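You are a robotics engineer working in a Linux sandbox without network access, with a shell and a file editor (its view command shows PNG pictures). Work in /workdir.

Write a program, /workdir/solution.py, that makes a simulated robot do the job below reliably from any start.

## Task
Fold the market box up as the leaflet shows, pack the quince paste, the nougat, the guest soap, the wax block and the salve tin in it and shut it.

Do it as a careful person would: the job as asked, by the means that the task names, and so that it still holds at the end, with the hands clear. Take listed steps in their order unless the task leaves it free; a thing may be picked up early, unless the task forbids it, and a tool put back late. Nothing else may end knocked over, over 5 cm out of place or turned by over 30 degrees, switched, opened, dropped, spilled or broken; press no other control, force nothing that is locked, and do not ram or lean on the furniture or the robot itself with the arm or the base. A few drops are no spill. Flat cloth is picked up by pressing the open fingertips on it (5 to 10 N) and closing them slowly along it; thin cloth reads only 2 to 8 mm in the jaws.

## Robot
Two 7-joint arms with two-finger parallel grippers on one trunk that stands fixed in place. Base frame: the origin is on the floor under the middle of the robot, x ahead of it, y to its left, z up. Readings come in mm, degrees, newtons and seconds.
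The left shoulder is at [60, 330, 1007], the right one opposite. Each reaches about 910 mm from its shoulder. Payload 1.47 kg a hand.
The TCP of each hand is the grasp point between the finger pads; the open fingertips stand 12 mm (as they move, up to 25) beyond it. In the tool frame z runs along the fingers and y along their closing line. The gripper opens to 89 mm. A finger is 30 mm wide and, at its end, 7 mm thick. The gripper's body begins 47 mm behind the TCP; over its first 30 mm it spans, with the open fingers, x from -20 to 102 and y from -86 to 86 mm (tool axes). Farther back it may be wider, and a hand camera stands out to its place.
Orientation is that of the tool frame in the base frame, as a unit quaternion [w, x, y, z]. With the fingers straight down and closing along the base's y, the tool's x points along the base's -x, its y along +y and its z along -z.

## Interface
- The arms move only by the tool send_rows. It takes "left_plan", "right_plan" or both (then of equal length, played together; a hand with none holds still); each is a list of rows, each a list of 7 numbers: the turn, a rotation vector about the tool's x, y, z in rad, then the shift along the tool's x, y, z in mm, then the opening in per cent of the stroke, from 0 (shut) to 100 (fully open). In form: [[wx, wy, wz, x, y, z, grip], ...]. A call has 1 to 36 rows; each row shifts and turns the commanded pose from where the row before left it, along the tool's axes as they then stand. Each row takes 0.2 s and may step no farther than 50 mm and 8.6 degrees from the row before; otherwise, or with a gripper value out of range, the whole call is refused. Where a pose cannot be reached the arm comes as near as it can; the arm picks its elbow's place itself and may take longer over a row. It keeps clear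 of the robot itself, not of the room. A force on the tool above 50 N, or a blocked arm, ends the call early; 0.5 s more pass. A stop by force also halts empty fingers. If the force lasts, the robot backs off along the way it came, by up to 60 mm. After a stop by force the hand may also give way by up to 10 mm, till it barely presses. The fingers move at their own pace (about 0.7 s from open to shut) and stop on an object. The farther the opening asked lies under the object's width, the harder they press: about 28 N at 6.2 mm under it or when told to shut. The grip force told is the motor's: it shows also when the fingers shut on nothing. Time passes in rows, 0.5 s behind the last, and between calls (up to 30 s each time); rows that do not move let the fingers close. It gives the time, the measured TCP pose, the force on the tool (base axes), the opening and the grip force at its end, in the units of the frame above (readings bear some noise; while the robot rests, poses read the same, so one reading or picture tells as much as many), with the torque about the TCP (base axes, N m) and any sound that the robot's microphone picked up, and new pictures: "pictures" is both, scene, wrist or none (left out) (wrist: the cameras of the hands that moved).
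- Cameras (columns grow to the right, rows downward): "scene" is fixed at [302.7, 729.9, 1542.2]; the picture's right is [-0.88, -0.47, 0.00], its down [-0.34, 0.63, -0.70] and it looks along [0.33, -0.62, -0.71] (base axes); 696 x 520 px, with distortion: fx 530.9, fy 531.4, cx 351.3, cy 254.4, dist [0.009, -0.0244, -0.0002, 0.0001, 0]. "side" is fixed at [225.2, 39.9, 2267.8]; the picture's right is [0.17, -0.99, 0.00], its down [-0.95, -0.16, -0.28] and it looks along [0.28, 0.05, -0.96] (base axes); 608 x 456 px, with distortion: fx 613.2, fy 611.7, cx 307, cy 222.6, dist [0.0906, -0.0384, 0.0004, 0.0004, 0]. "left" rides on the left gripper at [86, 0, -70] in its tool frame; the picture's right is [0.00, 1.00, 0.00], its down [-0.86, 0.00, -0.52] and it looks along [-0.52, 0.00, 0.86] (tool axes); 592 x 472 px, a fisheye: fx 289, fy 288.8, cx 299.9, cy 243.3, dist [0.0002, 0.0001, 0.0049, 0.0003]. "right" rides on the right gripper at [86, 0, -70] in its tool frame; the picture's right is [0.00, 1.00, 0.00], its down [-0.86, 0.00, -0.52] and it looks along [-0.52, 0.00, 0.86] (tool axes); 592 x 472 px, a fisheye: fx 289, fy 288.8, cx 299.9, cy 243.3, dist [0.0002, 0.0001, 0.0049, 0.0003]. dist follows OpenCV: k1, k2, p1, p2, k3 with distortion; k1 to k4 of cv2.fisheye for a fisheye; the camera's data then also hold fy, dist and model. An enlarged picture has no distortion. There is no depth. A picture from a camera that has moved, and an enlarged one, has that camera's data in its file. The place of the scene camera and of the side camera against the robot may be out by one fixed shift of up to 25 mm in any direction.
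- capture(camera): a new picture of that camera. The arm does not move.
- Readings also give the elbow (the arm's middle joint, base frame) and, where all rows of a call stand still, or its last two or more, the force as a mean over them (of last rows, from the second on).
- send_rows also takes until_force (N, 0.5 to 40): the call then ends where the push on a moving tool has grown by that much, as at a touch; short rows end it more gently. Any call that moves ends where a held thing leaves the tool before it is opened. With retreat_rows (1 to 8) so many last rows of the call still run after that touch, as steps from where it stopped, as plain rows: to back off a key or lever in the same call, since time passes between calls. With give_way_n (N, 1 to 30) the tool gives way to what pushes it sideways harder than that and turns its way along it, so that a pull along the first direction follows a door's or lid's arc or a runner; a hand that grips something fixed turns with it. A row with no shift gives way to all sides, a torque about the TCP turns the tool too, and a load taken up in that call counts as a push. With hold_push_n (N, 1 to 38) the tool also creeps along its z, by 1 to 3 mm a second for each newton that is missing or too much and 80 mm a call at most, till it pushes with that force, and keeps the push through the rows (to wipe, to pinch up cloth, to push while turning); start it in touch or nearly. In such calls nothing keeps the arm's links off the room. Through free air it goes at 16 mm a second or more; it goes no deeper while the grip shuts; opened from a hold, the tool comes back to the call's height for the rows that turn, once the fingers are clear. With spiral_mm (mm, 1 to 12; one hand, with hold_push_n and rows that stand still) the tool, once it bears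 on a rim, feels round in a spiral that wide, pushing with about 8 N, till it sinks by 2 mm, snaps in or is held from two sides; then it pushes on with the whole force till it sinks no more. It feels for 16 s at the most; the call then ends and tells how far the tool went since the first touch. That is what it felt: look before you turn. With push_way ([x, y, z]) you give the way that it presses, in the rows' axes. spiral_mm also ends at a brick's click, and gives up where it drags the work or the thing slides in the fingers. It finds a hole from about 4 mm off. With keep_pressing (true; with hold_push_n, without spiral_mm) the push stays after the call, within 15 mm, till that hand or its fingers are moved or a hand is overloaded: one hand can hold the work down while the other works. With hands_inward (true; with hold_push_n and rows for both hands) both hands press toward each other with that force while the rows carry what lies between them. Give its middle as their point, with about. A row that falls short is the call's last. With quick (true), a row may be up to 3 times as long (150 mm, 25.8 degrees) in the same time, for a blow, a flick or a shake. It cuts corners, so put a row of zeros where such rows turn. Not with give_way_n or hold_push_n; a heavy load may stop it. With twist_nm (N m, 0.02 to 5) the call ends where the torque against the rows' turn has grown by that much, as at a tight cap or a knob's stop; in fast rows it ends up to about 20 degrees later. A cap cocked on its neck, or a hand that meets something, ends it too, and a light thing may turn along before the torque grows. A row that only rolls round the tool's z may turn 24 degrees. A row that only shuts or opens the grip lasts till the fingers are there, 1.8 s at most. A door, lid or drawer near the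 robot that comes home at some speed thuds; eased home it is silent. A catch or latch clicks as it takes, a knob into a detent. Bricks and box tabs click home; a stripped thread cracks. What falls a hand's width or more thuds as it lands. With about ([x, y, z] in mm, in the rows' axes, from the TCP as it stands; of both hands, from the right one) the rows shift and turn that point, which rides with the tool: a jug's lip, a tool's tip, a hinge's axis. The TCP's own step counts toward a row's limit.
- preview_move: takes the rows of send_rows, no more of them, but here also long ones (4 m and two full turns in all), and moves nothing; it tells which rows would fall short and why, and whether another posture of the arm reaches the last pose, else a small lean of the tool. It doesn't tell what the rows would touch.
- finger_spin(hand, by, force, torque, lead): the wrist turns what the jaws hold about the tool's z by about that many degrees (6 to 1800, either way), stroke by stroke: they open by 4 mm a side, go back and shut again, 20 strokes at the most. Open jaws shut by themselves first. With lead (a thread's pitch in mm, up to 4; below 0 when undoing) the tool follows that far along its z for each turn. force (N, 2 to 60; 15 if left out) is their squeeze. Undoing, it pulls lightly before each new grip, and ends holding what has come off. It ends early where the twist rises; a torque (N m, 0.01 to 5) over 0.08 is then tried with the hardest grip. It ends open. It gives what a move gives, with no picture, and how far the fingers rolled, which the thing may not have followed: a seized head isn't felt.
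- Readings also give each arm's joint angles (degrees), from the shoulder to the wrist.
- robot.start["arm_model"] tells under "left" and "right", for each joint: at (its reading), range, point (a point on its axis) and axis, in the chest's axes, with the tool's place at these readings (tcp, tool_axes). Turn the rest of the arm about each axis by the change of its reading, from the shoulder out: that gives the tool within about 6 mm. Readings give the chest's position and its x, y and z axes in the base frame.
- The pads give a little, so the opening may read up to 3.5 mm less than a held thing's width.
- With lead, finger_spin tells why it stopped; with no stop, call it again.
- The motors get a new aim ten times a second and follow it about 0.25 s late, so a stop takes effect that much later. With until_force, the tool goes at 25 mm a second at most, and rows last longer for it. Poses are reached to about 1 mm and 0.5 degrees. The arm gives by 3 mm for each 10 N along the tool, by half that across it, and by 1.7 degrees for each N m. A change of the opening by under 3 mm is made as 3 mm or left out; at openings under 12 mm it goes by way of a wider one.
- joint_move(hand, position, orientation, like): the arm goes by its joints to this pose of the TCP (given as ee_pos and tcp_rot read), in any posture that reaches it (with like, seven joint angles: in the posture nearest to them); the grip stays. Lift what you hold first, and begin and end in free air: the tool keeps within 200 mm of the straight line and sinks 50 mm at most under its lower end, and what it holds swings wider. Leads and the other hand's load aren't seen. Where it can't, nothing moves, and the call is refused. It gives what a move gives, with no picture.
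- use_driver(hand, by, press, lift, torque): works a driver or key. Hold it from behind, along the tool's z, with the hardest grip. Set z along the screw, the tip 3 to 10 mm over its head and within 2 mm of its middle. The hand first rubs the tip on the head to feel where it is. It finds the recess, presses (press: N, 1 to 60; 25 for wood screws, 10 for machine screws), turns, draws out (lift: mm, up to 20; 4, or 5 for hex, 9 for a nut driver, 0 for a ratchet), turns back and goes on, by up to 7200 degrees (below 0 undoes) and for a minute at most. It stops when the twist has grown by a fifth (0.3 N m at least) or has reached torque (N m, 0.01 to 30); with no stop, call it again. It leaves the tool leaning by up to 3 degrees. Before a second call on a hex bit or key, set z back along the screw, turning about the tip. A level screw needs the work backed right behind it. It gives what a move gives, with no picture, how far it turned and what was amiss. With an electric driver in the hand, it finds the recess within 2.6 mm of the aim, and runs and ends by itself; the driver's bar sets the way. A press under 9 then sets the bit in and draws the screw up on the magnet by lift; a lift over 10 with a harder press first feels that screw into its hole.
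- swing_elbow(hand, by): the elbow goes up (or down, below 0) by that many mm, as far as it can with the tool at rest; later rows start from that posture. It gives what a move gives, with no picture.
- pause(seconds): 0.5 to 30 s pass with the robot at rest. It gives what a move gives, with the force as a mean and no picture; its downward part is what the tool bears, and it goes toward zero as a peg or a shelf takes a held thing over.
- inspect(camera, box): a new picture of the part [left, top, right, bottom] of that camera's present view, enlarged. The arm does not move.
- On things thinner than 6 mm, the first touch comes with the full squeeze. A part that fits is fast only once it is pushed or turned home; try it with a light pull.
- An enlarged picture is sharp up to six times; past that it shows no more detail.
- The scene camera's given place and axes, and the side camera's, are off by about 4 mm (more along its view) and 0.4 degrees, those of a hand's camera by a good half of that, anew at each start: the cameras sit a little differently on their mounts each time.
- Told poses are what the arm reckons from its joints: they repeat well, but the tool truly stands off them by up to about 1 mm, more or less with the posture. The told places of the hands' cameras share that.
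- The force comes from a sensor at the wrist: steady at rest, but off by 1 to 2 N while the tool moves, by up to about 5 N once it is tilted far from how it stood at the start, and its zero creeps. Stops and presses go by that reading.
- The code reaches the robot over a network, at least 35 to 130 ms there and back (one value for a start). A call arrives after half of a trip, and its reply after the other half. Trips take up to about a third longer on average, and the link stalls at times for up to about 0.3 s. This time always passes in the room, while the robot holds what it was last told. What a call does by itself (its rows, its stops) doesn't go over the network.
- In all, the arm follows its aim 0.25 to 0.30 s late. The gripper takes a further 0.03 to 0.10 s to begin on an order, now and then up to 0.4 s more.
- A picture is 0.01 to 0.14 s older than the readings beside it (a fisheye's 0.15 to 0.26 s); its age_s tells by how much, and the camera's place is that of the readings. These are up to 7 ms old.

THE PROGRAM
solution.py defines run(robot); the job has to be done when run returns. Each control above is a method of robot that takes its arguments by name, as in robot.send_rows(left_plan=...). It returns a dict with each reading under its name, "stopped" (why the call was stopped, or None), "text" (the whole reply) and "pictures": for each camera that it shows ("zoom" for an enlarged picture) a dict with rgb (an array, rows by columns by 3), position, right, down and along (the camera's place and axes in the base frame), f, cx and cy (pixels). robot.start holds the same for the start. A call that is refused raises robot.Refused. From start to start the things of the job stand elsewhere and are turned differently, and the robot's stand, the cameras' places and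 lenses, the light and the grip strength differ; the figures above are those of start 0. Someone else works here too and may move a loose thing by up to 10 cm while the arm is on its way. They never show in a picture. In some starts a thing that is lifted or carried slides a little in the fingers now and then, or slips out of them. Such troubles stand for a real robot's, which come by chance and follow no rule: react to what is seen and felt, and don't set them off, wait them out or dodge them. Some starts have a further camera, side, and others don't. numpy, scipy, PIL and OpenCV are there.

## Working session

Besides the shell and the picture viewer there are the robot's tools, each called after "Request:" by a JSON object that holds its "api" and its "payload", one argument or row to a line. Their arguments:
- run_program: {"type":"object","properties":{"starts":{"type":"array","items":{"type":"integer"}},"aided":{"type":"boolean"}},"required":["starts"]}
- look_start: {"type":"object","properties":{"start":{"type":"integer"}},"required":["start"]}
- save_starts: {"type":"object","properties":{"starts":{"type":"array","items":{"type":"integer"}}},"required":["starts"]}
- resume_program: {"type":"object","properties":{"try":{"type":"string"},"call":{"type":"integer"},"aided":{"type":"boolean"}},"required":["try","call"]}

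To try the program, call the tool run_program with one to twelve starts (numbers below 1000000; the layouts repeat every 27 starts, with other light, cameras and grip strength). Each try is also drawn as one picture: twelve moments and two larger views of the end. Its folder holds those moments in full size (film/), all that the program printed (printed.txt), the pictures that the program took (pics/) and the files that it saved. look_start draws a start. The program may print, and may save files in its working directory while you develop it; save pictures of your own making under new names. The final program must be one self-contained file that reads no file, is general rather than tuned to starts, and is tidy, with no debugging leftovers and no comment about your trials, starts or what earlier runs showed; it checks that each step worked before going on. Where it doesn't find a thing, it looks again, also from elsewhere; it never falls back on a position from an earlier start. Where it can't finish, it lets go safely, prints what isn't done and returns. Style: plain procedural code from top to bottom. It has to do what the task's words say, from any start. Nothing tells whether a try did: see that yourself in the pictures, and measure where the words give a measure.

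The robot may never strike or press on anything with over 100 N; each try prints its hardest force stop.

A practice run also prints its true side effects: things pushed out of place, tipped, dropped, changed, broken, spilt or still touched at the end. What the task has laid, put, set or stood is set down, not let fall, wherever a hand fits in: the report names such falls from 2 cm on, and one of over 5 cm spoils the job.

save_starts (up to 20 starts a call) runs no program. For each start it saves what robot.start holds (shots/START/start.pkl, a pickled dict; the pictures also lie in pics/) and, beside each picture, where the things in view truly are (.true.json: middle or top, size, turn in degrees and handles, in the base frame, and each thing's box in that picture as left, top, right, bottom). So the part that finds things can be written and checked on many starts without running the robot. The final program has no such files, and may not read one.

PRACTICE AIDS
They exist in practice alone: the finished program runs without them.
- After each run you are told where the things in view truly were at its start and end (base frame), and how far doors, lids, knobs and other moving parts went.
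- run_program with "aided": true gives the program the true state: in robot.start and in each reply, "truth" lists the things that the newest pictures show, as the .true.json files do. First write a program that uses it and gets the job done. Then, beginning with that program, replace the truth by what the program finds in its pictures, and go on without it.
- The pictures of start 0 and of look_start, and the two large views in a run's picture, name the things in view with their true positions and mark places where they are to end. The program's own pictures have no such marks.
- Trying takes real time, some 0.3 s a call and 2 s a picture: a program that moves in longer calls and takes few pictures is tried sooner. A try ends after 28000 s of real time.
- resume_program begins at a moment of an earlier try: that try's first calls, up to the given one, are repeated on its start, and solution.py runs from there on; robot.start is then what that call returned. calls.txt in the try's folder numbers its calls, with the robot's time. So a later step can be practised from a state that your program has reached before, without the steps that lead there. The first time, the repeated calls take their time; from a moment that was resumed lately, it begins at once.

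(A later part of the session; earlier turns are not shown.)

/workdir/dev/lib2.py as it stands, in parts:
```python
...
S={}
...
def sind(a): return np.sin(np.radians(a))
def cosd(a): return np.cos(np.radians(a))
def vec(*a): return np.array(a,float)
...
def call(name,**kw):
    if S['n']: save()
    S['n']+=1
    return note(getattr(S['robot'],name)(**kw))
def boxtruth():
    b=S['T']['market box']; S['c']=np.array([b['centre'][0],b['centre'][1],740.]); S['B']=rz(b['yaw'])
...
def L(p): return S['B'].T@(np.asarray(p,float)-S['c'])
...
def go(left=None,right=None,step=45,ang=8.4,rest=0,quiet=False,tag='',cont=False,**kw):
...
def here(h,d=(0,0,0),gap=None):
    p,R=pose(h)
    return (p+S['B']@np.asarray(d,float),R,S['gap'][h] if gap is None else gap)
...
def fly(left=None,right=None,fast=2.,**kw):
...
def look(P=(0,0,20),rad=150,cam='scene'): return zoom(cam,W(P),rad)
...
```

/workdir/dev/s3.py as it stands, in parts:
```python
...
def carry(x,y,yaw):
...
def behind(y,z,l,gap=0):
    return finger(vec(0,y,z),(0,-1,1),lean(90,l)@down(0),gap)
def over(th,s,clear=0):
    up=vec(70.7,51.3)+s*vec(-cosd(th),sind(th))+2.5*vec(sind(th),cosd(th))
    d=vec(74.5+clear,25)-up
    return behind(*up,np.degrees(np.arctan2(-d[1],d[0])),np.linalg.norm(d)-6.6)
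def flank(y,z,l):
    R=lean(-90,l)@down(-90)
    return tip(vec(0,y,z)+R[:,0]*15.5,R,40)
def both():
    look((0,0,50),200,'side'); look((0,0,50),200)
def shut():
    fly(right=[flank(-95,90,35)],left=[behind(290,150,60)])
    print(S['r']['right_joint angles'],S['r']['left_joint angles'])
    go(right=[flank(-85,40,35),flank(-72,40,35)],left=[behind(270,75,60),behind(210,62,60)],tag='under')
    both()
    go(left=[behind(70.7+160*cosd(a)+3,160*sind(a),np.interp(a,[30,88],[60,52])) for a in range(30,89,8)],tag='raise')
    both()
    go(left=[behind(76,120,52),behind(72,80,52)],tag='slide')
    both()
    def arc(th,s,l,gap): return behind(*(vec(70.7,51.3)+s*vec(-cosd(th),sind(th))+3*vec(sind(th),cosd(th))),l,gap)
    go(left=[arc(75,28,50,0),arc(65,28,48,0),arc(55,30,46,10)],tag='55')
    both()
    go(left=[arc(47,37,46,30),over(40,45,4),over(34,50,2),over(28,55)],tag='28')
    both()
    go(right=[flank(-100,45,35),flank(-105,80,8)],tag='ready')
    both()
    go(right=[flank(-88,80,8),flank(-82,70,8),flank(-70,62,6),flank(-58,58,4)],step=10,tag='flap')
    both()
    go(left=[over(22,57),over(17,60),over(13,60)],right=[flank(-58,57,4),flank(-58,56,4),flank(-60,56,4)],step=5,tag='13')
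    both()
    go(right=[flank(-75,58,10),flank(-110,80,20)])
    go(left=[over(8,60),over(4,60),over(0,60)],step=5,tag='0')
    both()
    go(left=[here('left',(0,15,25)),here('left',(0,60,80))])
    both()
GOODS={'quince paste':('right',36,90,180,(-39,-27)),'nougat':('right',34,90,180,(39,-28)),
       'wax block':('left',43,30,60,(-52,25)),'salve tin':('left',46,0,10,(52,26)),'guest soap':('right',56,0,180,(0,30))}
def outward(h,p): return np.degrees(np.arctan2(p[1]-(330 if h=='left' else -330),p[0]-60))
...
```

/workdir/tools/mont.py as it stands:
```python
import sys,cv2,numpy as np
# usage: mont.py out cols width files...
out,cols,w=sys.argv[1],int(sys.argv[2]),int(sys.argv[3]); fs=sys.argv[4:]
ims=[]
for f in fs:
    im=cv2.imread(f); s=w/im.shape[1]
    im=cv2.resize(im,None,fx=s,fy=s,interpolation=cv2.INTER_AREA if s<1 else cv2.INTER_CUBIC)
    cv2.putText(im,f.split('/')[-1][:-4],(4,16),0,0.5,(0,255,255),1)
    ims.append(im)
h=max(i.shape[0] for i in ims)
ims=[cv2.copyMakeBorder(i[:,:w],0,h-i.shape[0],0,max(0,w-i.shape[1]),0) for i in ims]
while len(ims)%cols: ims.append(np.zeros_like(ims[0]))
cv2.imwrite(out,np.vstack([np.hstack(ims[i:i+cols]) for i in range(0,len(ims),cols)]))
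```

Request:
{"api": "resume_program", "payload": {
  "try": "033_start0",
  "call": 115,
  "aided": true
}}

```text
start 0: the program ran to its end; ended at 284 s after 79 calls; force stops 0; side effects: none; picture: runs/035_start0/film.png
truly, at the start (base frame, mm): market box middle [598.0, 13.0, 741.0], turned -31.0 degrees; quince paste middle [572.0, -224.0, 750.0], turned 167.0 degrees; market box inside top [599.0, 14.0, 742.0], turned -31.0 degrees; nougat middle [752.0, -178.0, 750.0], turned -158.0 degrees; guest soap middle [674.0, -334.0, 750.0], turned 112.0 degrees; wax block middle [673.0, 368.0, 750.0], turned 31.0 degrees; salve tin middle [662.0, 502.0, 750.0], turned 63.0 degrees; market box left side middle [503.0, 71.0, 741.0], turned to -0.0 degrees (shut 90.0, open 0.0); market box left back ear middle [553.0, 152.0, 741.0], turned to 0.0 degrees (shut 90.0, open 0.0); market box left front ear middle [452.0, -12.0, 741.0], turned to -0.0 degrees (shut 90.0, open 0.0); market box left lid wing middle [611.0, 229.0, 741.0], turned to 0.0 degrees (shut 90.0, open 0.0); market box back wall middle [648.0, 95.0, 741.0], turned to -0.0 degrees (shut 90.0, open 0.0); market box front wall middle [548.0, -69.0, 741.0], turned to -0.0 degrees (shut 90.0, open 0.0); market box lid middle [696.0, 173.0, 741.0], turned to 0.0 degrees (shut 90.0, open 0.0); market box wall top middle [533.0, -93.0, 741.0], turned to -0.0 degrees (shut 90.0, open 0.0); market box inner wall middle [519.0, -117.0, 741.0], turned to -0.0 degrees (shut 90.0, open 0.0)
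truly, at the end (base frame, mm): market box middle [519.0, -20.0, 741.0], turned 0.0 degrees; quince paste middle [480.0, -54.0, 752.0], turned 0.0 degrees; market box inside top [519.0, -18.0, 742.0], turned 0.0 degrees; nougat middle [558.0, -50.0, 752.0], turned 4.0 degrees; guest soap middle [668.0, -300.0, 750.0], turned 116.0 degrees; wax block middle [468.0, 7.0, 752.0], turned 0.0 degrees; salve tin middle [573.0, 3.0, 752.0], turned 49.0 degrees; market box wall top middle [520.0, -88.0, 792.0], turned to 85.6 degrees (shut 90.0, open 0.0); market box inner wall middle [520.0, -84.0, 767.0], turned to 93.6 degrees (shut 90.0, open 0.0); market box front wall middle [520.0, -90.0, 767.0], turned to 89.5 degrees (shut 90.0, open 0.0); market box left side middle [433.0, -20.0, 767.0], turned to 89.7 degrees (shut 90.0, open 0.0); market box right side middle [606.0, -19.0, 767.0], turned to 89.0 degrees (shut 90.0, open 0.0); market box right back ear middle [578.0, 49.0, 767.0], turned to 89.0 degrees (shut 90.0, open 0.0); market box left back ear middle [460.0, 49.0, 766.0], turned to 87.4 degrees (shut 90.0, open 0.0); market box back wall middle [519.0, 74.0, 753.0], turned to 27.8 degrees (shut 90.0, open 0.0); market box lid flap middle [518.0, 221.0, 845.0], turned to 44.3 degrees (shut 90.0, open 0.0)
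truly, parts that move: market box left side turns from 90 (shut) to 0 (open) degrees: -0 at the start, -0 to 89.8 on the way, 89.7 at the end; market box left back ear turns from 90 (shut) to 0 (open) degrees: 0 at the start, 0 to 87.5 on the way, 87.4 at the end; market box left front ear turns from 90 (shut) to 0 (open) degrees: -0 at the start, -0 to 89.6 on the way, 89.6 at the end; market box left lid wing turns from 90 (shut) to 0 (open) degrees: 0 at the start, 0 to 92.2 on the way, 92.1 at the end; market box back wall turns from 90 (shut) to 0 (open) degrees: -0 at the start, -0 to 28.1 on the way, 27.8 at the end; market box front wall turns from 90 (shut) to 0 (open) degrees: -0 at the start, -0 to 89.7 on the way, 89.5 at the end; market box lid turns from 90 (shut) to 0 (open) degrees: 0 at the start, -0.8 to 0 on the way, -0.8 at the end; market box wall top turns from 90 (shut) to 0 (open) degrees: -0 at the start, -0 to 85.7 on the way, 85.6 at the end
ilt 0 ls=90 lbe=87 lfe=90 llw=92 bw=28 fw=90 wt=85 iw=94 rbe=89
    wax block [-51.  25.  12.] -90.0 0
#151 235s  L [-460.2,172.4,109.3] F[-0.1,0.1,-0.1] g72.0 
    box [489.0, 39.0, 741.0] -90.0 tilt 0 ls=90 lbe=87 llw=92 fw=90 wt=85 iw=94 rfe=90 rs=89 rbe=89 rlw=93
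#153 237s  L [-463.4,171.7,7.0] F[0.0,0.3,-0.2] g72.0 
#155 240s grip L [-462.5,172.1,7.4] F[0.2,-0.4,1.9] g45.5 
#156 244s over L [51.5,24.5,77.0] F[0.0,0.3,-0.6] g45.5 
    box [489.0, 39.0, 741.0] -90.0 tilt 0 ls=90 lbe=87 bw=28 fw=90 wt=85 iw=94 rs=89 rbe=89 rlw=93
#158 245s  L [52.8,27.6,36.1] F[-0.1,0.2,-0.3] g45.5 err[0.8,1.6,0.9] 
#159 247s down L [52.1,24.9,13.8] F[-0.6,0.2,0.5] g45.5 STOP
#160 248s  L [52.1,24.8,14.8] F[0.1,0.3,-0.1] g51.3 
#161 250s  L [50.9,25.0,123.9] F[-0.8,0.2,-0.8] g51.3 
    box [489.0, 39.0, 741.0] -90.0 tilt 0 lbe=87 bw=28 fw=90 l=-1 wt=85 iw=94 rs=89 rbe=89 rlw=93
    salve tin [52. 24. 12.] -40.0 0
#163 252s  L [-290.2,-59.3,235.6] F[0.1,0.5,-0.2] g0.0 
#164 255s  R [374.4,183.9,111.0] F[-0.4,-0.2,-0.1] g81.7 
    box [489.0, 39.0, 741.0] -90.0 tilt 0 ls=90 lbe=87 lfe=90 llw=92 wt=85 iw=94 rs=89 rbe=89 rlw=93
#166 256s  R [374.6,183.8,6.4] F[0.2,-0.1,-0.6] g81.7 
#168 260s grip R [373.6,184.0,6.4] F[0.2,-0.0,-0.5] g55.9 
    (again from row 5)
#170 264s over R [0.1,29.4,73.4] F[0.2,-0.1,-0.5] g0.0 
    box [489.0, 39.0, 741.0] -90.0 tilt 0 ls=90 lbe=87 lfe=90 bw=28 fw=90 wt=85 iw=94 rs=89 rbe=89
#172 265s  R [0.7,30.4,31.0] F[-0.1,-0.1,-0.6] g0.0 
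#173 267s down R [-0.3,29.7,2.5] F[0.0,0.0,0.0] g0.0 
#174 268s  R [-0.4,29.7,6.8] F[0.1,-0.3,0.0] g61.2 
#175 270s  R [-1.0,29.2,116.4] F[-0.4,-0.2,-0.4] g61.2 
    box [489.0, 39.0, 741.0] -90.0 tilt 0 ls=90 lbe=87 lfe=90 bw=28 fw=90 wt=85 iw=94 rs=89 rbe=89
    guest soap [340. 178.  10.] 116.0 0
#177 272s  R [368.8,-60.5,235.5] F[-0.3,-0.3,-0.4] g0.0 
    box [489.0, 39.0, 741.0] -90.0 tilt 0 ls=90 lbe=87 lfe=90 llw=92 fw=90 wt=85 iw=94 rfe=90 rs=89 rbe=89
#179 274s  L [-341.2,-59.3,234.9] F[0.1,0.1,-0.3] g0.0 R [2.8,-66.9,75.3] F[-0.0,-0.4,-0.1] g36.1 err[2.7,0.9,0.3] 
#180 276s  R [-1.5,-68.6,24.1] F[-0.1,-0.3,-0.1] g36.1 
#181 278s pinch R [-0.2,-68.0,23.5] F[-0.1,-0.2,0.0] g8.1 
#182 281s carry R [0.1,-67.5,23.4] F[-0.2,0.6,-0.4] g8.1 
[36.4, 24.5, -9.1, 116.6, 6.3, 39.4, 23.0]
#183 282s  R [0.3,-67.6,24.8] F[0.0,0.1,-0.4] g29.9 
#184 283s  R [-1.0,-68.5,89.7] F[-0.2,-0.2,-0.8] g29.9 
    box [519.0, -20.0, 741.0] 0.0 tilt 0 ls=90 lbe=87 lfe=90 bw=28 fw=90 wt=86 iw=94 rfe=90 rs=89 rbe=89
wall 368 sim 283
```

```bash
cd /workdir; grep -v "  box" runs/035_start0/printed.txt | head -48; tail -8 runs/035_start0/calls.txt; ls runs/035_start0/pics/*.png | tr '\n' ' '; python3 tools/mont.py view/a.png 4 400 $(ls runs/035_start0/pics/*.png | sed -n '2,7p;8,9p;11,12p;14,17p;18p')
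```

```text
resumed at 106 -0.1
#107 172s  L [-329.4,-21.5,236.0] F[-0.1,0.2,0.0] g0.0 R [-0.3,-68.1,75.6] F[0.5,-0.2,-0.3] g36.1 
#108 173s  R [0.4,-67.7,24.0] F[0.2,-0.2,-0.2] g36.1 
#109 174s pinch R [-0.3,-68.2,23.7] F[0.0,-0.2,-0.1] g8.1 
#110 177s carry R [0.4,-68.0,23.7] F[0.3,-0.1,-0.5] g8.1 
[109.6, 66.0, -79.3, 111.7, 70.7, 72.1, 93.9]
#111 178s  R [0.2,-67.9,24.8] F[0.1,-0.0,-0.4] g29.9 
#112 179s  R [-0.3,-67.8,90.2] F[0.3,-0.0,-0.5] g29.9 
#114 181s  R [264.3,81.2,111.2] F[-0.3,0.1,-0.2] g62.1 
#116 182s  R [265.1,81.4,6.2] F[0.3,-0.1,-0.5] g62.1 
#118 185s grip R [263.3,82.2,7.9] F[0.2,-0.1,0.0] g36.1 
#119 189s over R [-38.9,-27.5,77.5] F[0.1,-0.0,-0.7] g36.1 
#121 190s  R [-38.9,-26.1,36.3] F[0.0,0.0,-0.7] g36.1 
#122 192s down R [-38.9,-26.8,10.7] F[0.0,0.4,0.4] g36.1 STOP
#123 193s  R [-38.8,-26.8,11.2] F[0.3,-0.1,-0.1] g41.2 
#124 195s  R [-39.1,-27.9,121.2] F[0.3,-0.3,0.0] g41.2 
    quince paste [-39. -28.  12.] -90.0 0
#126 197s  R [218.8,262.9,109.3] F[0.5,-0.4,-0.8] g60.0 
#128 199s  R [217.4,262.3,8.7] F[0.3,-0.2,0.0] g60.0 
#130 202s grip R [218.4,261.9,6.8] F[0.3,-0.5,-0.1] g34.0 
#131 205s over R [37.5,-27.9,76.7] F[0.2,-0.1,-0.3] g34.0 
#133 206s  R [39.3,-27.6,34.4] F[0.3,-0.1,-0.5] g34.0 
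#134 208s down R [39.1,-28.2,9.5] F[0.5,-0.1,0.2] g34.0 STOP
#135 210s  R [39.2,-28.2,9.9] F[0.3,-0.2,-0.1] g38.9 
#136 211s  R [39.5,-28.1,120.5] F[-0.0,-0.4,0.2] g38.9 
    nougat [ 38. -29.  12.] -90.0 0
#138 214s  R [368.0,-59.6,236.2] F[0.1,-0.2,0.0] g0.0 err[-2.1,0.6,1.1] 
#139 216s  L [-327.2,183.0,110.2] F[0.1,0.2,-0.3] g69.2 
#141 218s  L [-328.7,182.4,7.9] F[0.0,0.3,-0.3] g69.2 
#143 221s grip L [-327.9,183.5,6.9] F[0.0,0.0,2.1] g41.2 
#144 226s over L [-53.1,23.8,76.0] F[-0.2,0.4,-0.5] g41.2 
#146 227s  L [-51.2,24.8,34.6] F[0.0,0.1,-0.3] g41.2 
#147 229s down L [-51.7,25.7,9.5] F[-0.1,-0.1,0.2] g41.2 STOP
#148 230s  L [-51.7,25.7,10.5] F[-0.2,0.2,0.1] g48.1 
#149 232s  L [-52.8,25.8,120.9] F[-0.2,0.0,-0.2] g48.1 
    wax block [-51.  25.  12.] -90.0 0
#151 235s  L [-460.2,172.4,109.3] F[-0.1,0.1,-0.1] g72.0 
#153 237s  L [-463.4,171.7,7.0] F[0.0,0.3,-0.2] g72.0 
#155 240s grip L [-462.5,172.1,7.4] F[0.2,-0.4,1.9] g45.5 
#156 244s over L [51.5,24.5,77.0] F[0.0,0.3,-0.6] g45.5 
#158 245s  L [52.8,27.6,36.1] F[-0.1,0.2,-0.3] g45.5 err[0.8,1.6,0.9] 
#159 247s down L [52.1,24.9,13.8] F[-0.6,0.2,0.5] g45.5 STOP
#160 248s  L [52.1,24.8,14.8] F[0.1,0.3,-0.1] g51.3 
#161 250s  L [50.9,25.0,123.9] F[-0.8,0.2,-0.8] g51.3 
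    salve tin [52. 24. 12.] -40.0 0
#163 252s  L [-290.2,-59.3,235.6] F[0.1,0.5,-0.2] g0.0 
#164 255s  R [374.4,183.9,111.0] F[-0.4,-0.2,-0.1] g81.7 
#166 256s  R [374.6,183.8,6.4] F[0.2,-0.1,-0.6] g81.7 
187 271.8 s inspect
188 274.4 s send_rows
189 276.2 s send_rows
190 277.6 s send_rows
191 281.4 s send_rows
192 282.4 s send_rows
193 283.4 s send_rows
194 283.5 s inspect
runs/035_start0/pics/149_zoom.png runs/035_start0/pics/157_zoom.png runs/035_start0/pics/159_right.png runs/035_start0/pics/165_right.png runs/035_start0/pics/171_right.png runs/035_start0/pics/173_right.png runs/035_start0/pics/179_right.png runs/035_start0/pics/184_right.png runs/035_start0/pics/187_left.png runs/035_start0/pics/193_left.png runs/035_start0/pics/199_left.png runs/035_start0/pics/201_left.png runs/035_start0/pics/207_left.png runs/035_start0/pics/212_left.png runs/035_start0/pics/215_right.png runs/035_start0/pics/222_right.png runs/035_start0/pics/227_right.png runs/035_start0/pics/230_zoom.png runs/035_start0/pics/237_zoom.png 
```

View /workdir/view/a.png

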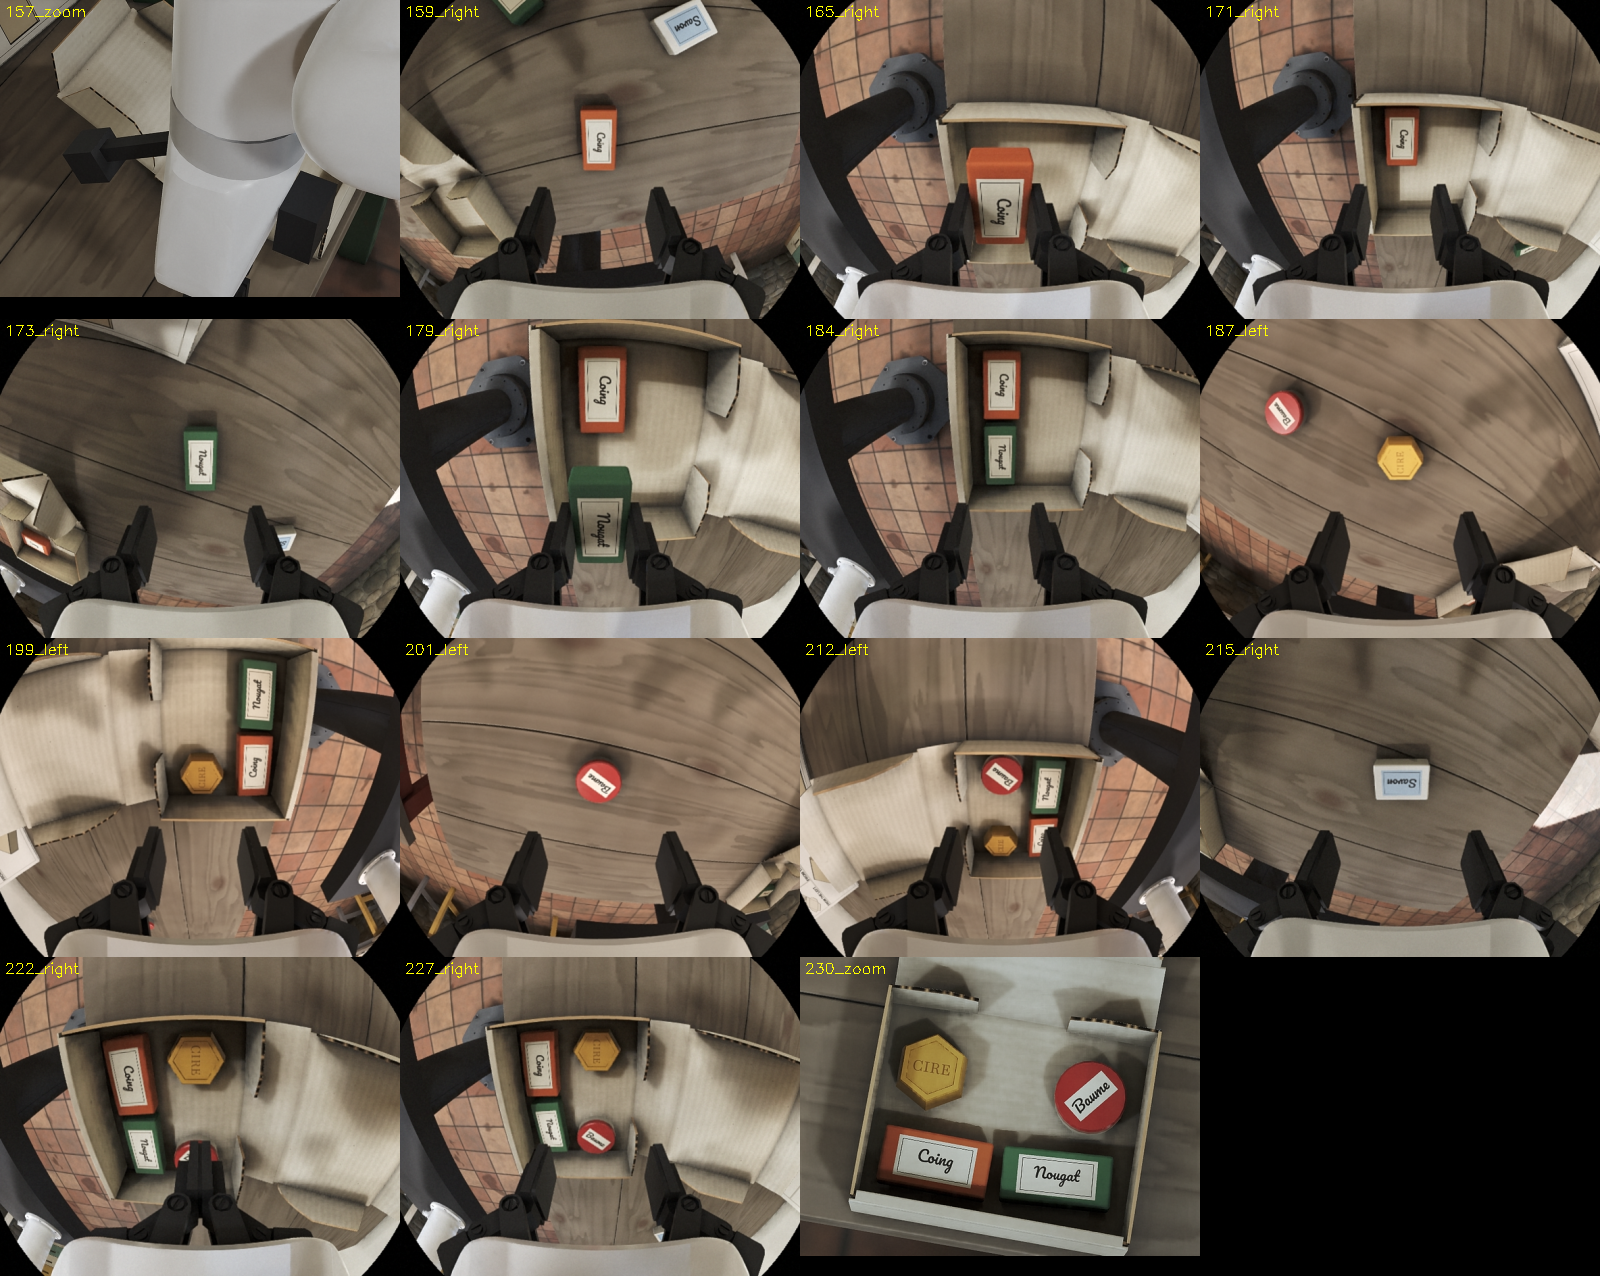

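```bash
cd /workdir; python3 - <<'EOF'
s=open('dev/s3.py').read()
i=s.index('def both():'); j=s.index('GOODS=')
s=s[:i]+'''def both():
    r=look((0,0,50),200,'side')
    T=S['T']; print('     ',{n:(np.round(L(T[n]['pivot'])[1:]).tolist(),np.round(L(T[n]['centre'])[1:]).tolist()) for n in ('lid','lid flap') if n in T})
def shut():
    fly(right=[flank(-95,90,35)],left=[behind(290,150,60)])
    go(right=[flank(-85,40,35),flank(-72,40,35)],left=[behind(270,75,60),behind(210,62,60)],tag='under')
    def arc(th,s,l,gap): return behind(*(vec(70.7,51.3)+s*vec(-cosd(th),sind(th))+3*vec(sind(th),cosd(th))),l,gap)
    go(left=[behind(70.7+160*cosd(a)+3,160*sind(a),np.interp(a,[30,88],[60,52])) for a in range(30,89,8)]+[behind(76,120,52),behind(72,80,52),arc(75,28,50,0),arc(65,28,48,0),arc(55,30,46,10)],tag='55')
    both()
    go(left=[arc(47,37,46,30),over(40,45,8),over(34,50,6),over(28,55,5)],tag='28')
    both()
    go(left=[over(22,60,5)],tag='22')
    both()
    go(right=[flank(-80,38,35)],tag='off')
    both()
    call('pause',seconds=2)
    both()
    go(right=[flank(-100,38,35),flank(-110,75,8)],tag='ready')
    both()
    go(left=[over(22,60,0)],right=[flank(-88,75,8),flank(-82,68,8),flank(-70,61,6),flank(-58,58,4)],step=10,tag='flap')
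    both()
    go(left=[over(17,60),over(12,60),over(9,60)],right=[flank(-58,57,4),flank(-58,56,4),flank(-60,56,4)],step=5,tag='13')
    both()
    go(right=[flank(-75,58,10),flank(-110,80,20)])
    go(left=[over(4,60),over(0,60),over(-3,60)],step=5,tag='0')
    both()
    go(left=[here('left',(0,15,25)),here('left',(0,60,80))])
    both(); look((0,0,50),200)
'''+s[j:]
open('dev/s3.py','w').write(s)
EOF
cat > dev/m.py <<'EOF'
def main():
    boxtruth(); shut()
EOF
sed -i "s/^FROM=.*/FROM='035_'/" dev/lib2.py; cat dev/lib2.py dev/s1.py dev/s2.py dev/s3.py dev/m.py > solution.py
```

```text
(no output)
```

Request:
{"api": "resume_program", "payload": {
  "try": "035_start0",
  "call": 194,
  "aided": true
}}

```text
start 0: the program ran to its end; ended at 285 s after 2 calls; force stops 0; side effects: market soap on the floor; market soap was dropped, not set down; guest soap was let fall 74 cm into its place; picture: runs/036_start0/film.png
truly, at the start (base frame, mm): market box middle [598.0, 13.0, 741.0], turned -31.0 degrees; quince paste middle [572.0, -224.0, 750.0], turned 167.0 degrees; market box inside top [599.0, 14.0, 742.0], turned -31.0 degrees; nougat middle [752.0, -178.0, 750.0], turned -158.0 degrees; guest soap middle [674.0, -334.0, 750.0], turned 112.0 degrees; wax block middle [673.0, 368.0, 750.0], turned 31.0 degrees; salve tin middle [662.0, 502.0, 750.0], turned 63.0 degrees; market box left side middle [503.0, 71.0, 741.0], turned to -0.0 degrees (shut 90.0, open 0.0); market box left back ear middle [553.0, 152.0, 741.0], turned to 0.0 degrees (shut 90.0, open 0.0); market box left front ear middle [452.0, -12.0, 741.0], turned to -0.0 degrees (shut 90.0, open 0.0); market box left lid wing middle [611.0, 229.0, 741.0],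 turned to 0.0 degrees (shut 90.0, open 0.0); market box back wall middle [648.0, 95.0, 741.0], turned to -0.0 degrees (shut 90.0, open 0.0); market box front wall middle [548.0, -69.0, 741.0], turned to -0.0 degrees (shut 90.0, open 0.0); market box lid middle [696.0, 173.0, 741.0], turned to 0.0 degrees (shut 90.0, open 0.0); market box wall top middle [533.0, -93.0, 741.0], turned to -0.0 degrees (shut 90.0, open 0.0); market box inner wall middle [519.0, -117.0, 741.0], turned to -0.0 degrees (shut 90.0, open 0.0)
truly, at the end (base frame, mm): market box middle [489.0, 39.0, 741.0], turned -90.0 degrees; quince paste middle [458.0, 78.0, 752.0], turned -85.0 degrees; market box inside top [491.0, 39.0, 742.0], turned -90.0 degrees; nougat middle [456.0, 2.0, 752.0], turned -92.0 degrees; guest soap middle [242.0, 173.0, 10.0], turned -31.0 degrees; wax block middle [515.0, 91.0, 752.0], turned -90.0 degrees; salve tin middle [514.0, -12.0, 752.0], turned -40.0 degrees; market box wall top middle [421.0, 39.0, 792.0], turned to 85.1 degrees (shut 90.0, open 0.0); market box front wall middle [418.0, 39.0, 767.0], turned to 89.5 degrees (shut 90.0, open 0.0); market box left front ear middle [421.0, 96.0, 767.0], turned to 89.6 degrees (shut 90.0, open 0.0); market box left lid wing middle [658.0, 120.0, 814.0], turned to 92.1 degrees (shut 90.0, open 0.0); market box left side middle [489.0, 125.0, 767.0], turned to 89.8 degrees (shut 90.0, open 0.0); market box right side middle [489.0, -48.0, 767.0], turned to 89.0 degrees (shut 90.0, open 0.0); market box left back ear middle [558.0, 97.0, 766.0], turned to 87.4 degrees (shut 90.0, open 0.0); market box lid flap middle [729.0, 38.0, 845.0], turned to 44.3 degrees (shut 90.0, open 0.0); market box right back ear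 middle [557.0, -20.0, 767.0], turned to 89.1 degrees (shut 90.0, open 0.0)
truly, parts that move: market box left side turns from 90 (shut) to 0 (open) degrees: -0 at the start, -0 to 89.8 on the way, 89.8 at the end; market box left back ear turns from 90 (shut) to 0 (open) degrees: 0 at the start, 0 to 87.5 on the way, 87.4 at the end; market box left front ear turns from 90 (shut) to 0 (open) degrees: -0 at the start, -0 to 89.6 on the way, 89.6 at the end; market box left lid wing turns from 90 (shut) to 0 (open) degrees: 0 at the start, 0 to 92.2 on the way, 92.1 at the end; market box back wall turns from 90 (shut) to 0 (open) degrees: -0 at the start, -0 to 28.1 on the way, 27.8 at the end; market box front wall turns from 90 (shut) to 0 (open) degrees: -0 at the start, -0 to 89.6 on the way, 89.5 at the end; market box lid turns from 90 (shut) to 0 (open) degrees: 0 at the start, -0.8 to 0 on the way, -0.8 at the end; market box wall top turns from 90 (shut) to 0 (open) degrees: -0 at the start, -0 to 85.3 on the way, 85.1 at the end
resumed at 183 0.4
#184 285s  L [-173.7,111.5,184.5] F[-0.1,1.7,0.5] g0.0 err[-173.6,-189.4,46.6] R [-5.2,-135.0,87.9] F[-0.1,-0.2,-0.1] g40.0 err[-5.2,-19.7,10.3] 
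    >> left hand out of reach, approached as far as the arm can: row 4 (row 4: the arm is stretched; short by 4.0 mm and 1.0 degrees)
HALT
    box [489.0, 39.0, 741.0] -90.0 tilt 0 ls=90 lbe=87 lfe=90 llw=92 fw=90 wt=85 iw=94 rs=89 lf=44
wall 9 sim 285
```

```bash
cd /workdir; cat runs/036_start0/printed.txt
```

```text
resumed at 183 0.4
#184 285s  L [-173.7,111.5,184.5] F[-0.1,1.7,0.5] g0.0 err[-173.6,-189.4,46.6] R [-5.2,-135.0,87.9] F[-0.1,-0.2,-0.1] g40.0 err[-5.2,-19.7,10.3] 
    >> left hand out of reach, approached as far as the arm can: row 4 (row 4: the arm is stretched; short by 4.0 mm and 1.0 degrees)
HALT
    box [489.0, 39.0, 741.0] -90.0 tilt 0 ls=90 lbe=87 lfe=90 llw=92 fw=90 wt=85 iw=94 rs=89 lf=44
wall 9 sim 285
```

```bash
cd /workdir; sed -n '168,174p' runs/035_start0/calls.txt; cat > dev/m.py <<'EOF'
def main():
    look((0,0,20),130,'side'); boxtruth(); carry(520,-20,0); boxtruth(); shut()
EOF
cat dev/lib2.py dev/s1.py dev/s2.py dev/s3.py dev/m.py > solution.py
```

```text
168 247.2 s send_rows
169 248.4 s send_rows
170 249.6 s send_rows
171 249.7 s capture
172 251.8 s send_rows
173 254.6 s send_rows
174 254.7 s capture
```

Request:
{"api": "resume_program", "payload": {
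  "try": "035_start0",
  "call": 172,
  "aided": true
}}

```text
start 0: the program ran to its end; ended at 282 s after 32 calls; force stops 0; side effects: none; picture: runs/037_start0/film.png
truly, at the start (base frame, mm): market box middle [598.0, 13.0, 741.0], turned -31.0 degrees; quince paste middle [572.0, -224.0, 750.0], turned 167.0 degrees; market box inside top [599.0, 14.0, 742.0], turned -31.0 degrees; nougat middle [752.0, -178.0, 750.0], turned -158.0 degrees; guest soap middle [674.0, -334.0, 750.0], turned 112.0 degrees; wax block middle [673.0, 368.0, 750.0], turned 31.0 degrees; salve tin middle [662.0, 502.0, 750.0], turned 63.0 degrees; market box left side middle [503.0, 71.0, 741.0], turned to -0.0 degrees (shut 90.0, open 0.0); market box left back ear middle [553.0, 152.0, 741.0], turned to 0.0 degrees (shut 90.0, open 0.0); market box left front ear middle [452.0, -12.0, 741.0], turned to -0.0 degrees (shut 90.0, open 0.0); market box left lid wing middle [611.0, 229.0, 741.0], turned to 0.0 degrees (shut 90.0, open 0.0); market box back wall middle [648.0, 95.0, 741.0], turned to -0.0 degrees (shut 90.0, open 0.0); market box front wall middle [548.0, -69.0, 741.0], turned to -0.0 degrees (shut 90.0, open 0.0); market box lid middle [696.0, 173.0, 741.0], turned to 0.0 degrees (shut 90.0, open 0.0); market box wall top middle [533.0, -93.0, 741.0], turned to -0.0 degrees (shut 90.0, open 0.0); market box inner wall middle [519.0, -117.0, 741.0], turned to -0.0 degrees (shut 90.0, open 0.0)
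truly, at the end (base frame, mm): market box middle [521.0, -28.0, 741.0], turned -1.0 degrees; quince paste middle [481.0, -56.0, 752.0], turned 1.0 degrees; market box inside top [521.0, -27.0, 742.0], turned -1.0 degrees; nougat middle [691.0, -140.0, 750.0], turned -144.0 degrees; guest soap middle [674.0, -334.0, 750.0], turned 112.0 degrees; wax block middle [472.0, 2.0, 752.0], turned 1.0 degrees; salve tin middle [576.0, 2.0, 752.0], turned 50.0 degrees; market box wall top middle [520.0, -96.0, 792.0], turned to 85.7 degrees (shut 90.0, open 0.0); market box front wall middle [520.0, -99.0, 767.0], turned to 89.5 degrees (shut 90.0, open 0.0); market box lid flap middle [520.0, -89.0, 764.0], turned to 84.8 degrees (shut 90.0, open 0.0); market box back wall middle [522.0, 43.0, 767.0], turned to 87.7 degrees (shut 90.0, open 0.0); market box left back ear middle [463.0, 40.0, 766.0], turned to 89.5 degrees (shut 90.0, open 0.0); market box right back ear middle [580.0, 39.0, 767.0], turned to 89.6 degrees (shut 90.0, open 0.0); market box lid middle [521.0, -22.0, 789.0], turned to 95.0 degrees (shut 90.0, open 0.0); market box right lid wing middle [602.0, -25.0, 769.0], turned to 92.3 degrees (shut 90.0, open 0.0); market box right side middle [607.0, -29.0, 767.0], turned to 89.6 degrees (shut 90.0, open 0.0)
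truly, parts that move: market box left side turns from 90 (shut) to 0 (open) degrees: -0 at the start, -0 to 89.8 on the way, 89.7 at the end; market box left back ear turns from 90 (shut) to 0 (open) degrees: 0 at the start, 0 to 90.1 on the way, 89.5 at the end; market box left front ear turns from 90 (shut) to 0 (open) degrees: -0 at the start, -0 to 90 on the way, 89.6 at the end; market box left lid wing turns from 90 (shut) to 0 (open) degrees: 0 at the start, 0 to 92.2 on the way, 91.9 at the end; market box back wall turns from 90 (shut) to 0 (open) degrees: -0 at the start, -0 to 90.5 on the way, 87.7 at the end; market box front wall turns from 90 (shut) to 0 (open) degrees: -0 at the start, -0 to 90.5 on the way, 89.5 at the end; market box lid turns from 90 (shut) to 0 (open) degrees: 0 at the start, -0.8 to 95 on the way, 95 at the end; market box wall top turns from 90 (shut) to 0 (open) degrees: -0 at the start, -0 to 85.8 on the way, 85.7 at the end
lid': ([67.0, 52.0], [43.0, 114.0]), 'lid flap': ([232.0, 89.0], [235.0, 110.0])}
#173 268s 28 L [-1.0,51.3,52.4] F[-0.2,0.9,1.0] g72.9 
    box [521.0, -21.0, 741.0] 0.0 tilt 0 lbe=90 lfe=90 bw=90 fw=90 l=57 wt=86 iw=94 rbe=90 lf=44
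      {'lid': ([69.0, 52.0], [12.0, 87.0]), 'lid flap': ([-44.0, 122.0], [-64.0, 118.0])}
#175 269s 22 L [-0.1,48.5,50.1] F[-0.6,0.7,1.0] g76.4 
    box [521.0, -20.0, 741.0] 0.0 tilt 0 lbe=90 lfe=90 bw=90 fw=90 l=65 wt=86 iw=94 rbe=90 lf=44
      {'lid': ([69.0, 52.0], [9.0, 79.0]), 'lid flap': ([-52.0, 107.0], [-71.0, 99.0])}
#177 270s off R [-0.0,-91.3,28.4] F[-0.4,0.3,-0.6] g40.0 
    box [521.0, -25.0, 741.0] -1.0 tilt 0 lbe=90 lfe=90 bw=90 fw=90 l=64 wt=86 iw=93 rbe=90 lf=44
      {'lid': ([64.0, 52.0], [4.0, 81.0]), 'lid flap': ([-55.0, 109.0], [-75.0, 103.0])}
    box [521.0, -25.0, 741.0] -1.0 tilt 0 lbe=90 lfe=90 bw=90 fw=90 l=64 wt=86 iw=93 rbe=90 lf=44
      {'lid': ([64.0, 52.0], [4.0, 81.0]), 'lid flap': ([-55.0, 109.0], [-75.0, 103.0])}
#181 274s ready R [0.9,-125.3,73.7] F[-0.2,0.5,-0.2] g40.0 
    box [521.0, -25.0, 741.0] -1.0 tilt 0 lbe=90 llw=92 bw=90 fw=90 l=64 wt=86 iw=93 rbe=90 lf=44
      {'lid': ([64.0, 52.0], [4.0, 81.0]), 'lid flap': ([-56.0, 109.0], [-76.0, 103.0])}
#183 277s flap L [0.7,46.3,52.6] F[-1.6,1.5,4.0] g71.5 err[0.7,1.0,2.0] R [-0.4,-73.8,55.9] F[-0.4,-1.8,-1.4] g40.0 
    box [521.0, -26.0, 741.0] -1.0 tilt 0 lbe=90 lfe=90 bw=90 fw=90 l=60 wt=86 iw=93 rbe=90 lf=111
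      {'lid': ([64.0, 52.0], [6.0, 84.0]), 'lid flap': ([-52.0, 116.0], [-55.0, 95.0])}
#185 278s 13 L [0.8,41.9,47.1] F[-1.1,0.7,6.9] g68.3 err[0.8,-1.5,2.6] R [-0.3,-76.0,54.9] F[0.0,-2.6,-2.1] g40.0 
    box [521.0, -26.0, 741.0] 0.0 tilt 0 lbe=89 lfe=90 bw=86 fw=90 l=79 wt=86 iw=93 rbe=89 lf=109
      {'lid': ([67.0, 52.0], [3.0, 69.0]), 'lid flap': ([-61.0, 85.0], [-60.0, 64.0])}
#187 279s  R [0.2,-123.8,75.7] F[-0.2,0.1,-0.4] g40.0 
#188 281s 0 L [-0.1,41.7,37.4] F[-1.6,-1.0,2.4] g61.6 
    box [521.0, -28.0, 741.0] -1.0 tilt 0 lbe=90 llw=92 bw=88 fw=90 l=95 wt=86 iw=93 rbe=90 lf=85
      {'lid': ([63.0, 52.0], [-3.0, 49.0]), 'lid flap': ([-69.0, 45.0], [-70.0, 24.0])}
#190 282s  L [-0.9,102.3,116.8] F[0.2,-0.4,-0.2] g61.2 
    box [521.0, -28.0, 741.0] -1.0 tilt 0 lbe=90 lfe=90 bw=88 fw=90 l=95 wt=86 iw=93 rbe=90 lf=85
      {'lid': ([63.0, 52.0], [-3.0, 49.0]), 'lid flap': ([-69.0, 45.0], [-70.0, 24.0])}
    box [521.0, -28.0, 741.0] -1.0 tilt 0 lbe=90 lfe=90 bw=88 fw=90 l=95 wt=86 iw=93 rbe=90 lf=85
wall 129 sim 282
```

```bash
cd /workdir; cat runs/037_start0/printed.txt | head -30
```

```text
resumed at 160 -0.4
    box [486.0, 41.0, 741.0] -91.0 tilt 0 ls=90 lbe=87 lfe=90 llw=92 bw=26 fw=90 wt=85 iw=94 rfe=90 rs=89
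#162 251s  L [-337.5,-60.7,235.3] F[-0.2,0.3,-0.2] g0.0 R [0.8,-67.4,75.2] F[-0.1,-0.3,-0.2] g36.1 
#163 253s  R [-0.3,-68.4,23.0] F[0.0,-0.3,-0.1] g36.1 
#164 254s pinch R [-0.1,-68.5,23.4] F[0.4,-0.4,0.0] g8.1 
#165 258s carry R [0.1,-67.1,23.7] F[0.2,0.4,-0.1] g8.1 
[92.4, 71.3, -82.5, 111.0, 74.9, 76.6, -15.5]
#166 259s  R [0.4,-68.4,24.7] F[0.0,0.1,-0.3] g29.9 
#167 260s  R [-0.6,-67.8,90.0] F[-0.1,0.1,-0.2] g29.9 
    box [520.0, -19.0, 741.0] 0.0 tilt 0 ls=90 lbe=87 lfe=90 bw=26 fw=90 wt=86 iw=94 rfe=90 rs=89 rbe=84
#169 262s  L [0.5,292.4,147.4] F[-0.4,-1.4,-0.7] g0.0 R [1.4,-108.1,80.5] F[0.2,0.0,-0.8] g40.0 
#170 264s under L [-0.4,211.7,59.4] F[0.0,-0.1,0.1] g0.0 R [-1.2,-84.7,31.5] F[0.0,-0.6,-0.7] g40.0 
#171 267s 55 L [1.2,62.0,73.0] F[-1.1,2.3,2.1] g9.9 
    box [522.0, -22.0, 741.0] 0.0 tilt 0 lbe=90 lfe=90 llw=92 bw=90 fw=90 l=21 wt=86 iw=94 rbe=90
      {'lid': ([67.0, 52.0], [43.0, 114.0]), 'lid flap': ([232.0, 89.0], [235.0, 110.0])}
#173 268s 28 L [-1.0,51.3,52.4] F[-0.2,0.9,1.0] g72.9 
    box [521.0, -21.0, 741.0] 0.0 tilt 0 lbe=90 lfe=90 bw=90 fw=90 l=57 wt=86 iw=94 rbe=90 lf=44
      {'lid': ([69.0, 52.0], [12.0, 87.0]), 'lid flap': ([-44.0, 122.0], [-64.0, 118.0])}
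#175 269s 22 L [-0.1,48.5,50.1] F[-0.6,0.7,1.0] g76.4 
    box [521.0, -20.0, 741.0] 0.0 tilt 0 lbe=90 lfe=90 bw=90 fw=90 l=65 wt=86 iw=94 rbe=90 lf=44
      {'lid': ([69.0, 52.0], [9.0, 79.0]), 'lid flap': ([-52.0, 107.0], [-71.0, 99.0])}
#177 270s off R [-0.0,-91.3,28.4] F[-0.4,0.3,-0.6] g40.0 
    box [521.0, -25.0, 741.0] -1.0 tilt 0 lbe=90 lfe=90 bw=90 fw=90 l=64 wt=86 iw=93 rbe=90 lf=44
      {'lid': ([64.0, 52.0], [4.0, 81.0]), 'lid flap': ([-55.0, 109.0], [-75.0, 103.0])}
    box [521.0, -25.0, 741.0] -1.0 tilt 0 lbe=90 lfe=90 bw=90 fw=90 l=64 wt=86 iw=93 rbe=90 lf=44
      {'lid': ([64.0, 52.0], [4.0, 81.0]), 'lid flap': ([-55.0, 109.0], [-75.0, 103.0])}
#181 274s ready R [0.9,-125.3,73.7] F[-0.2,0.5,-0.2] g40.0 
    box [521.0, -25.0, 741.0] -1.0 tilt 0 lbe=90 llw=92 bw=90 fw=90 l=64 wt=86 iw=93 rbe=90 lf=44
      {'lid': ([64.0, 52.0], [4.0, 81.0]), 'lid flap': ([-56.0, 109.0], [-76.0, 103.0])}
#183 277s flap L [0.7,46.3,52.6] F[-1.6,1.5,4.0] g71.5 err[0.7,1.0,2.0] R [-0.4,-73.8,55.9] F[-0.4,-1.8,-1.4] g40.0 
```

```bash
cd /workdir; python3 tools/mont.py view/a.png 3 520 $(ls runs/037_start0/pics/*.png | tail -6)
```

```text
(no output)
```

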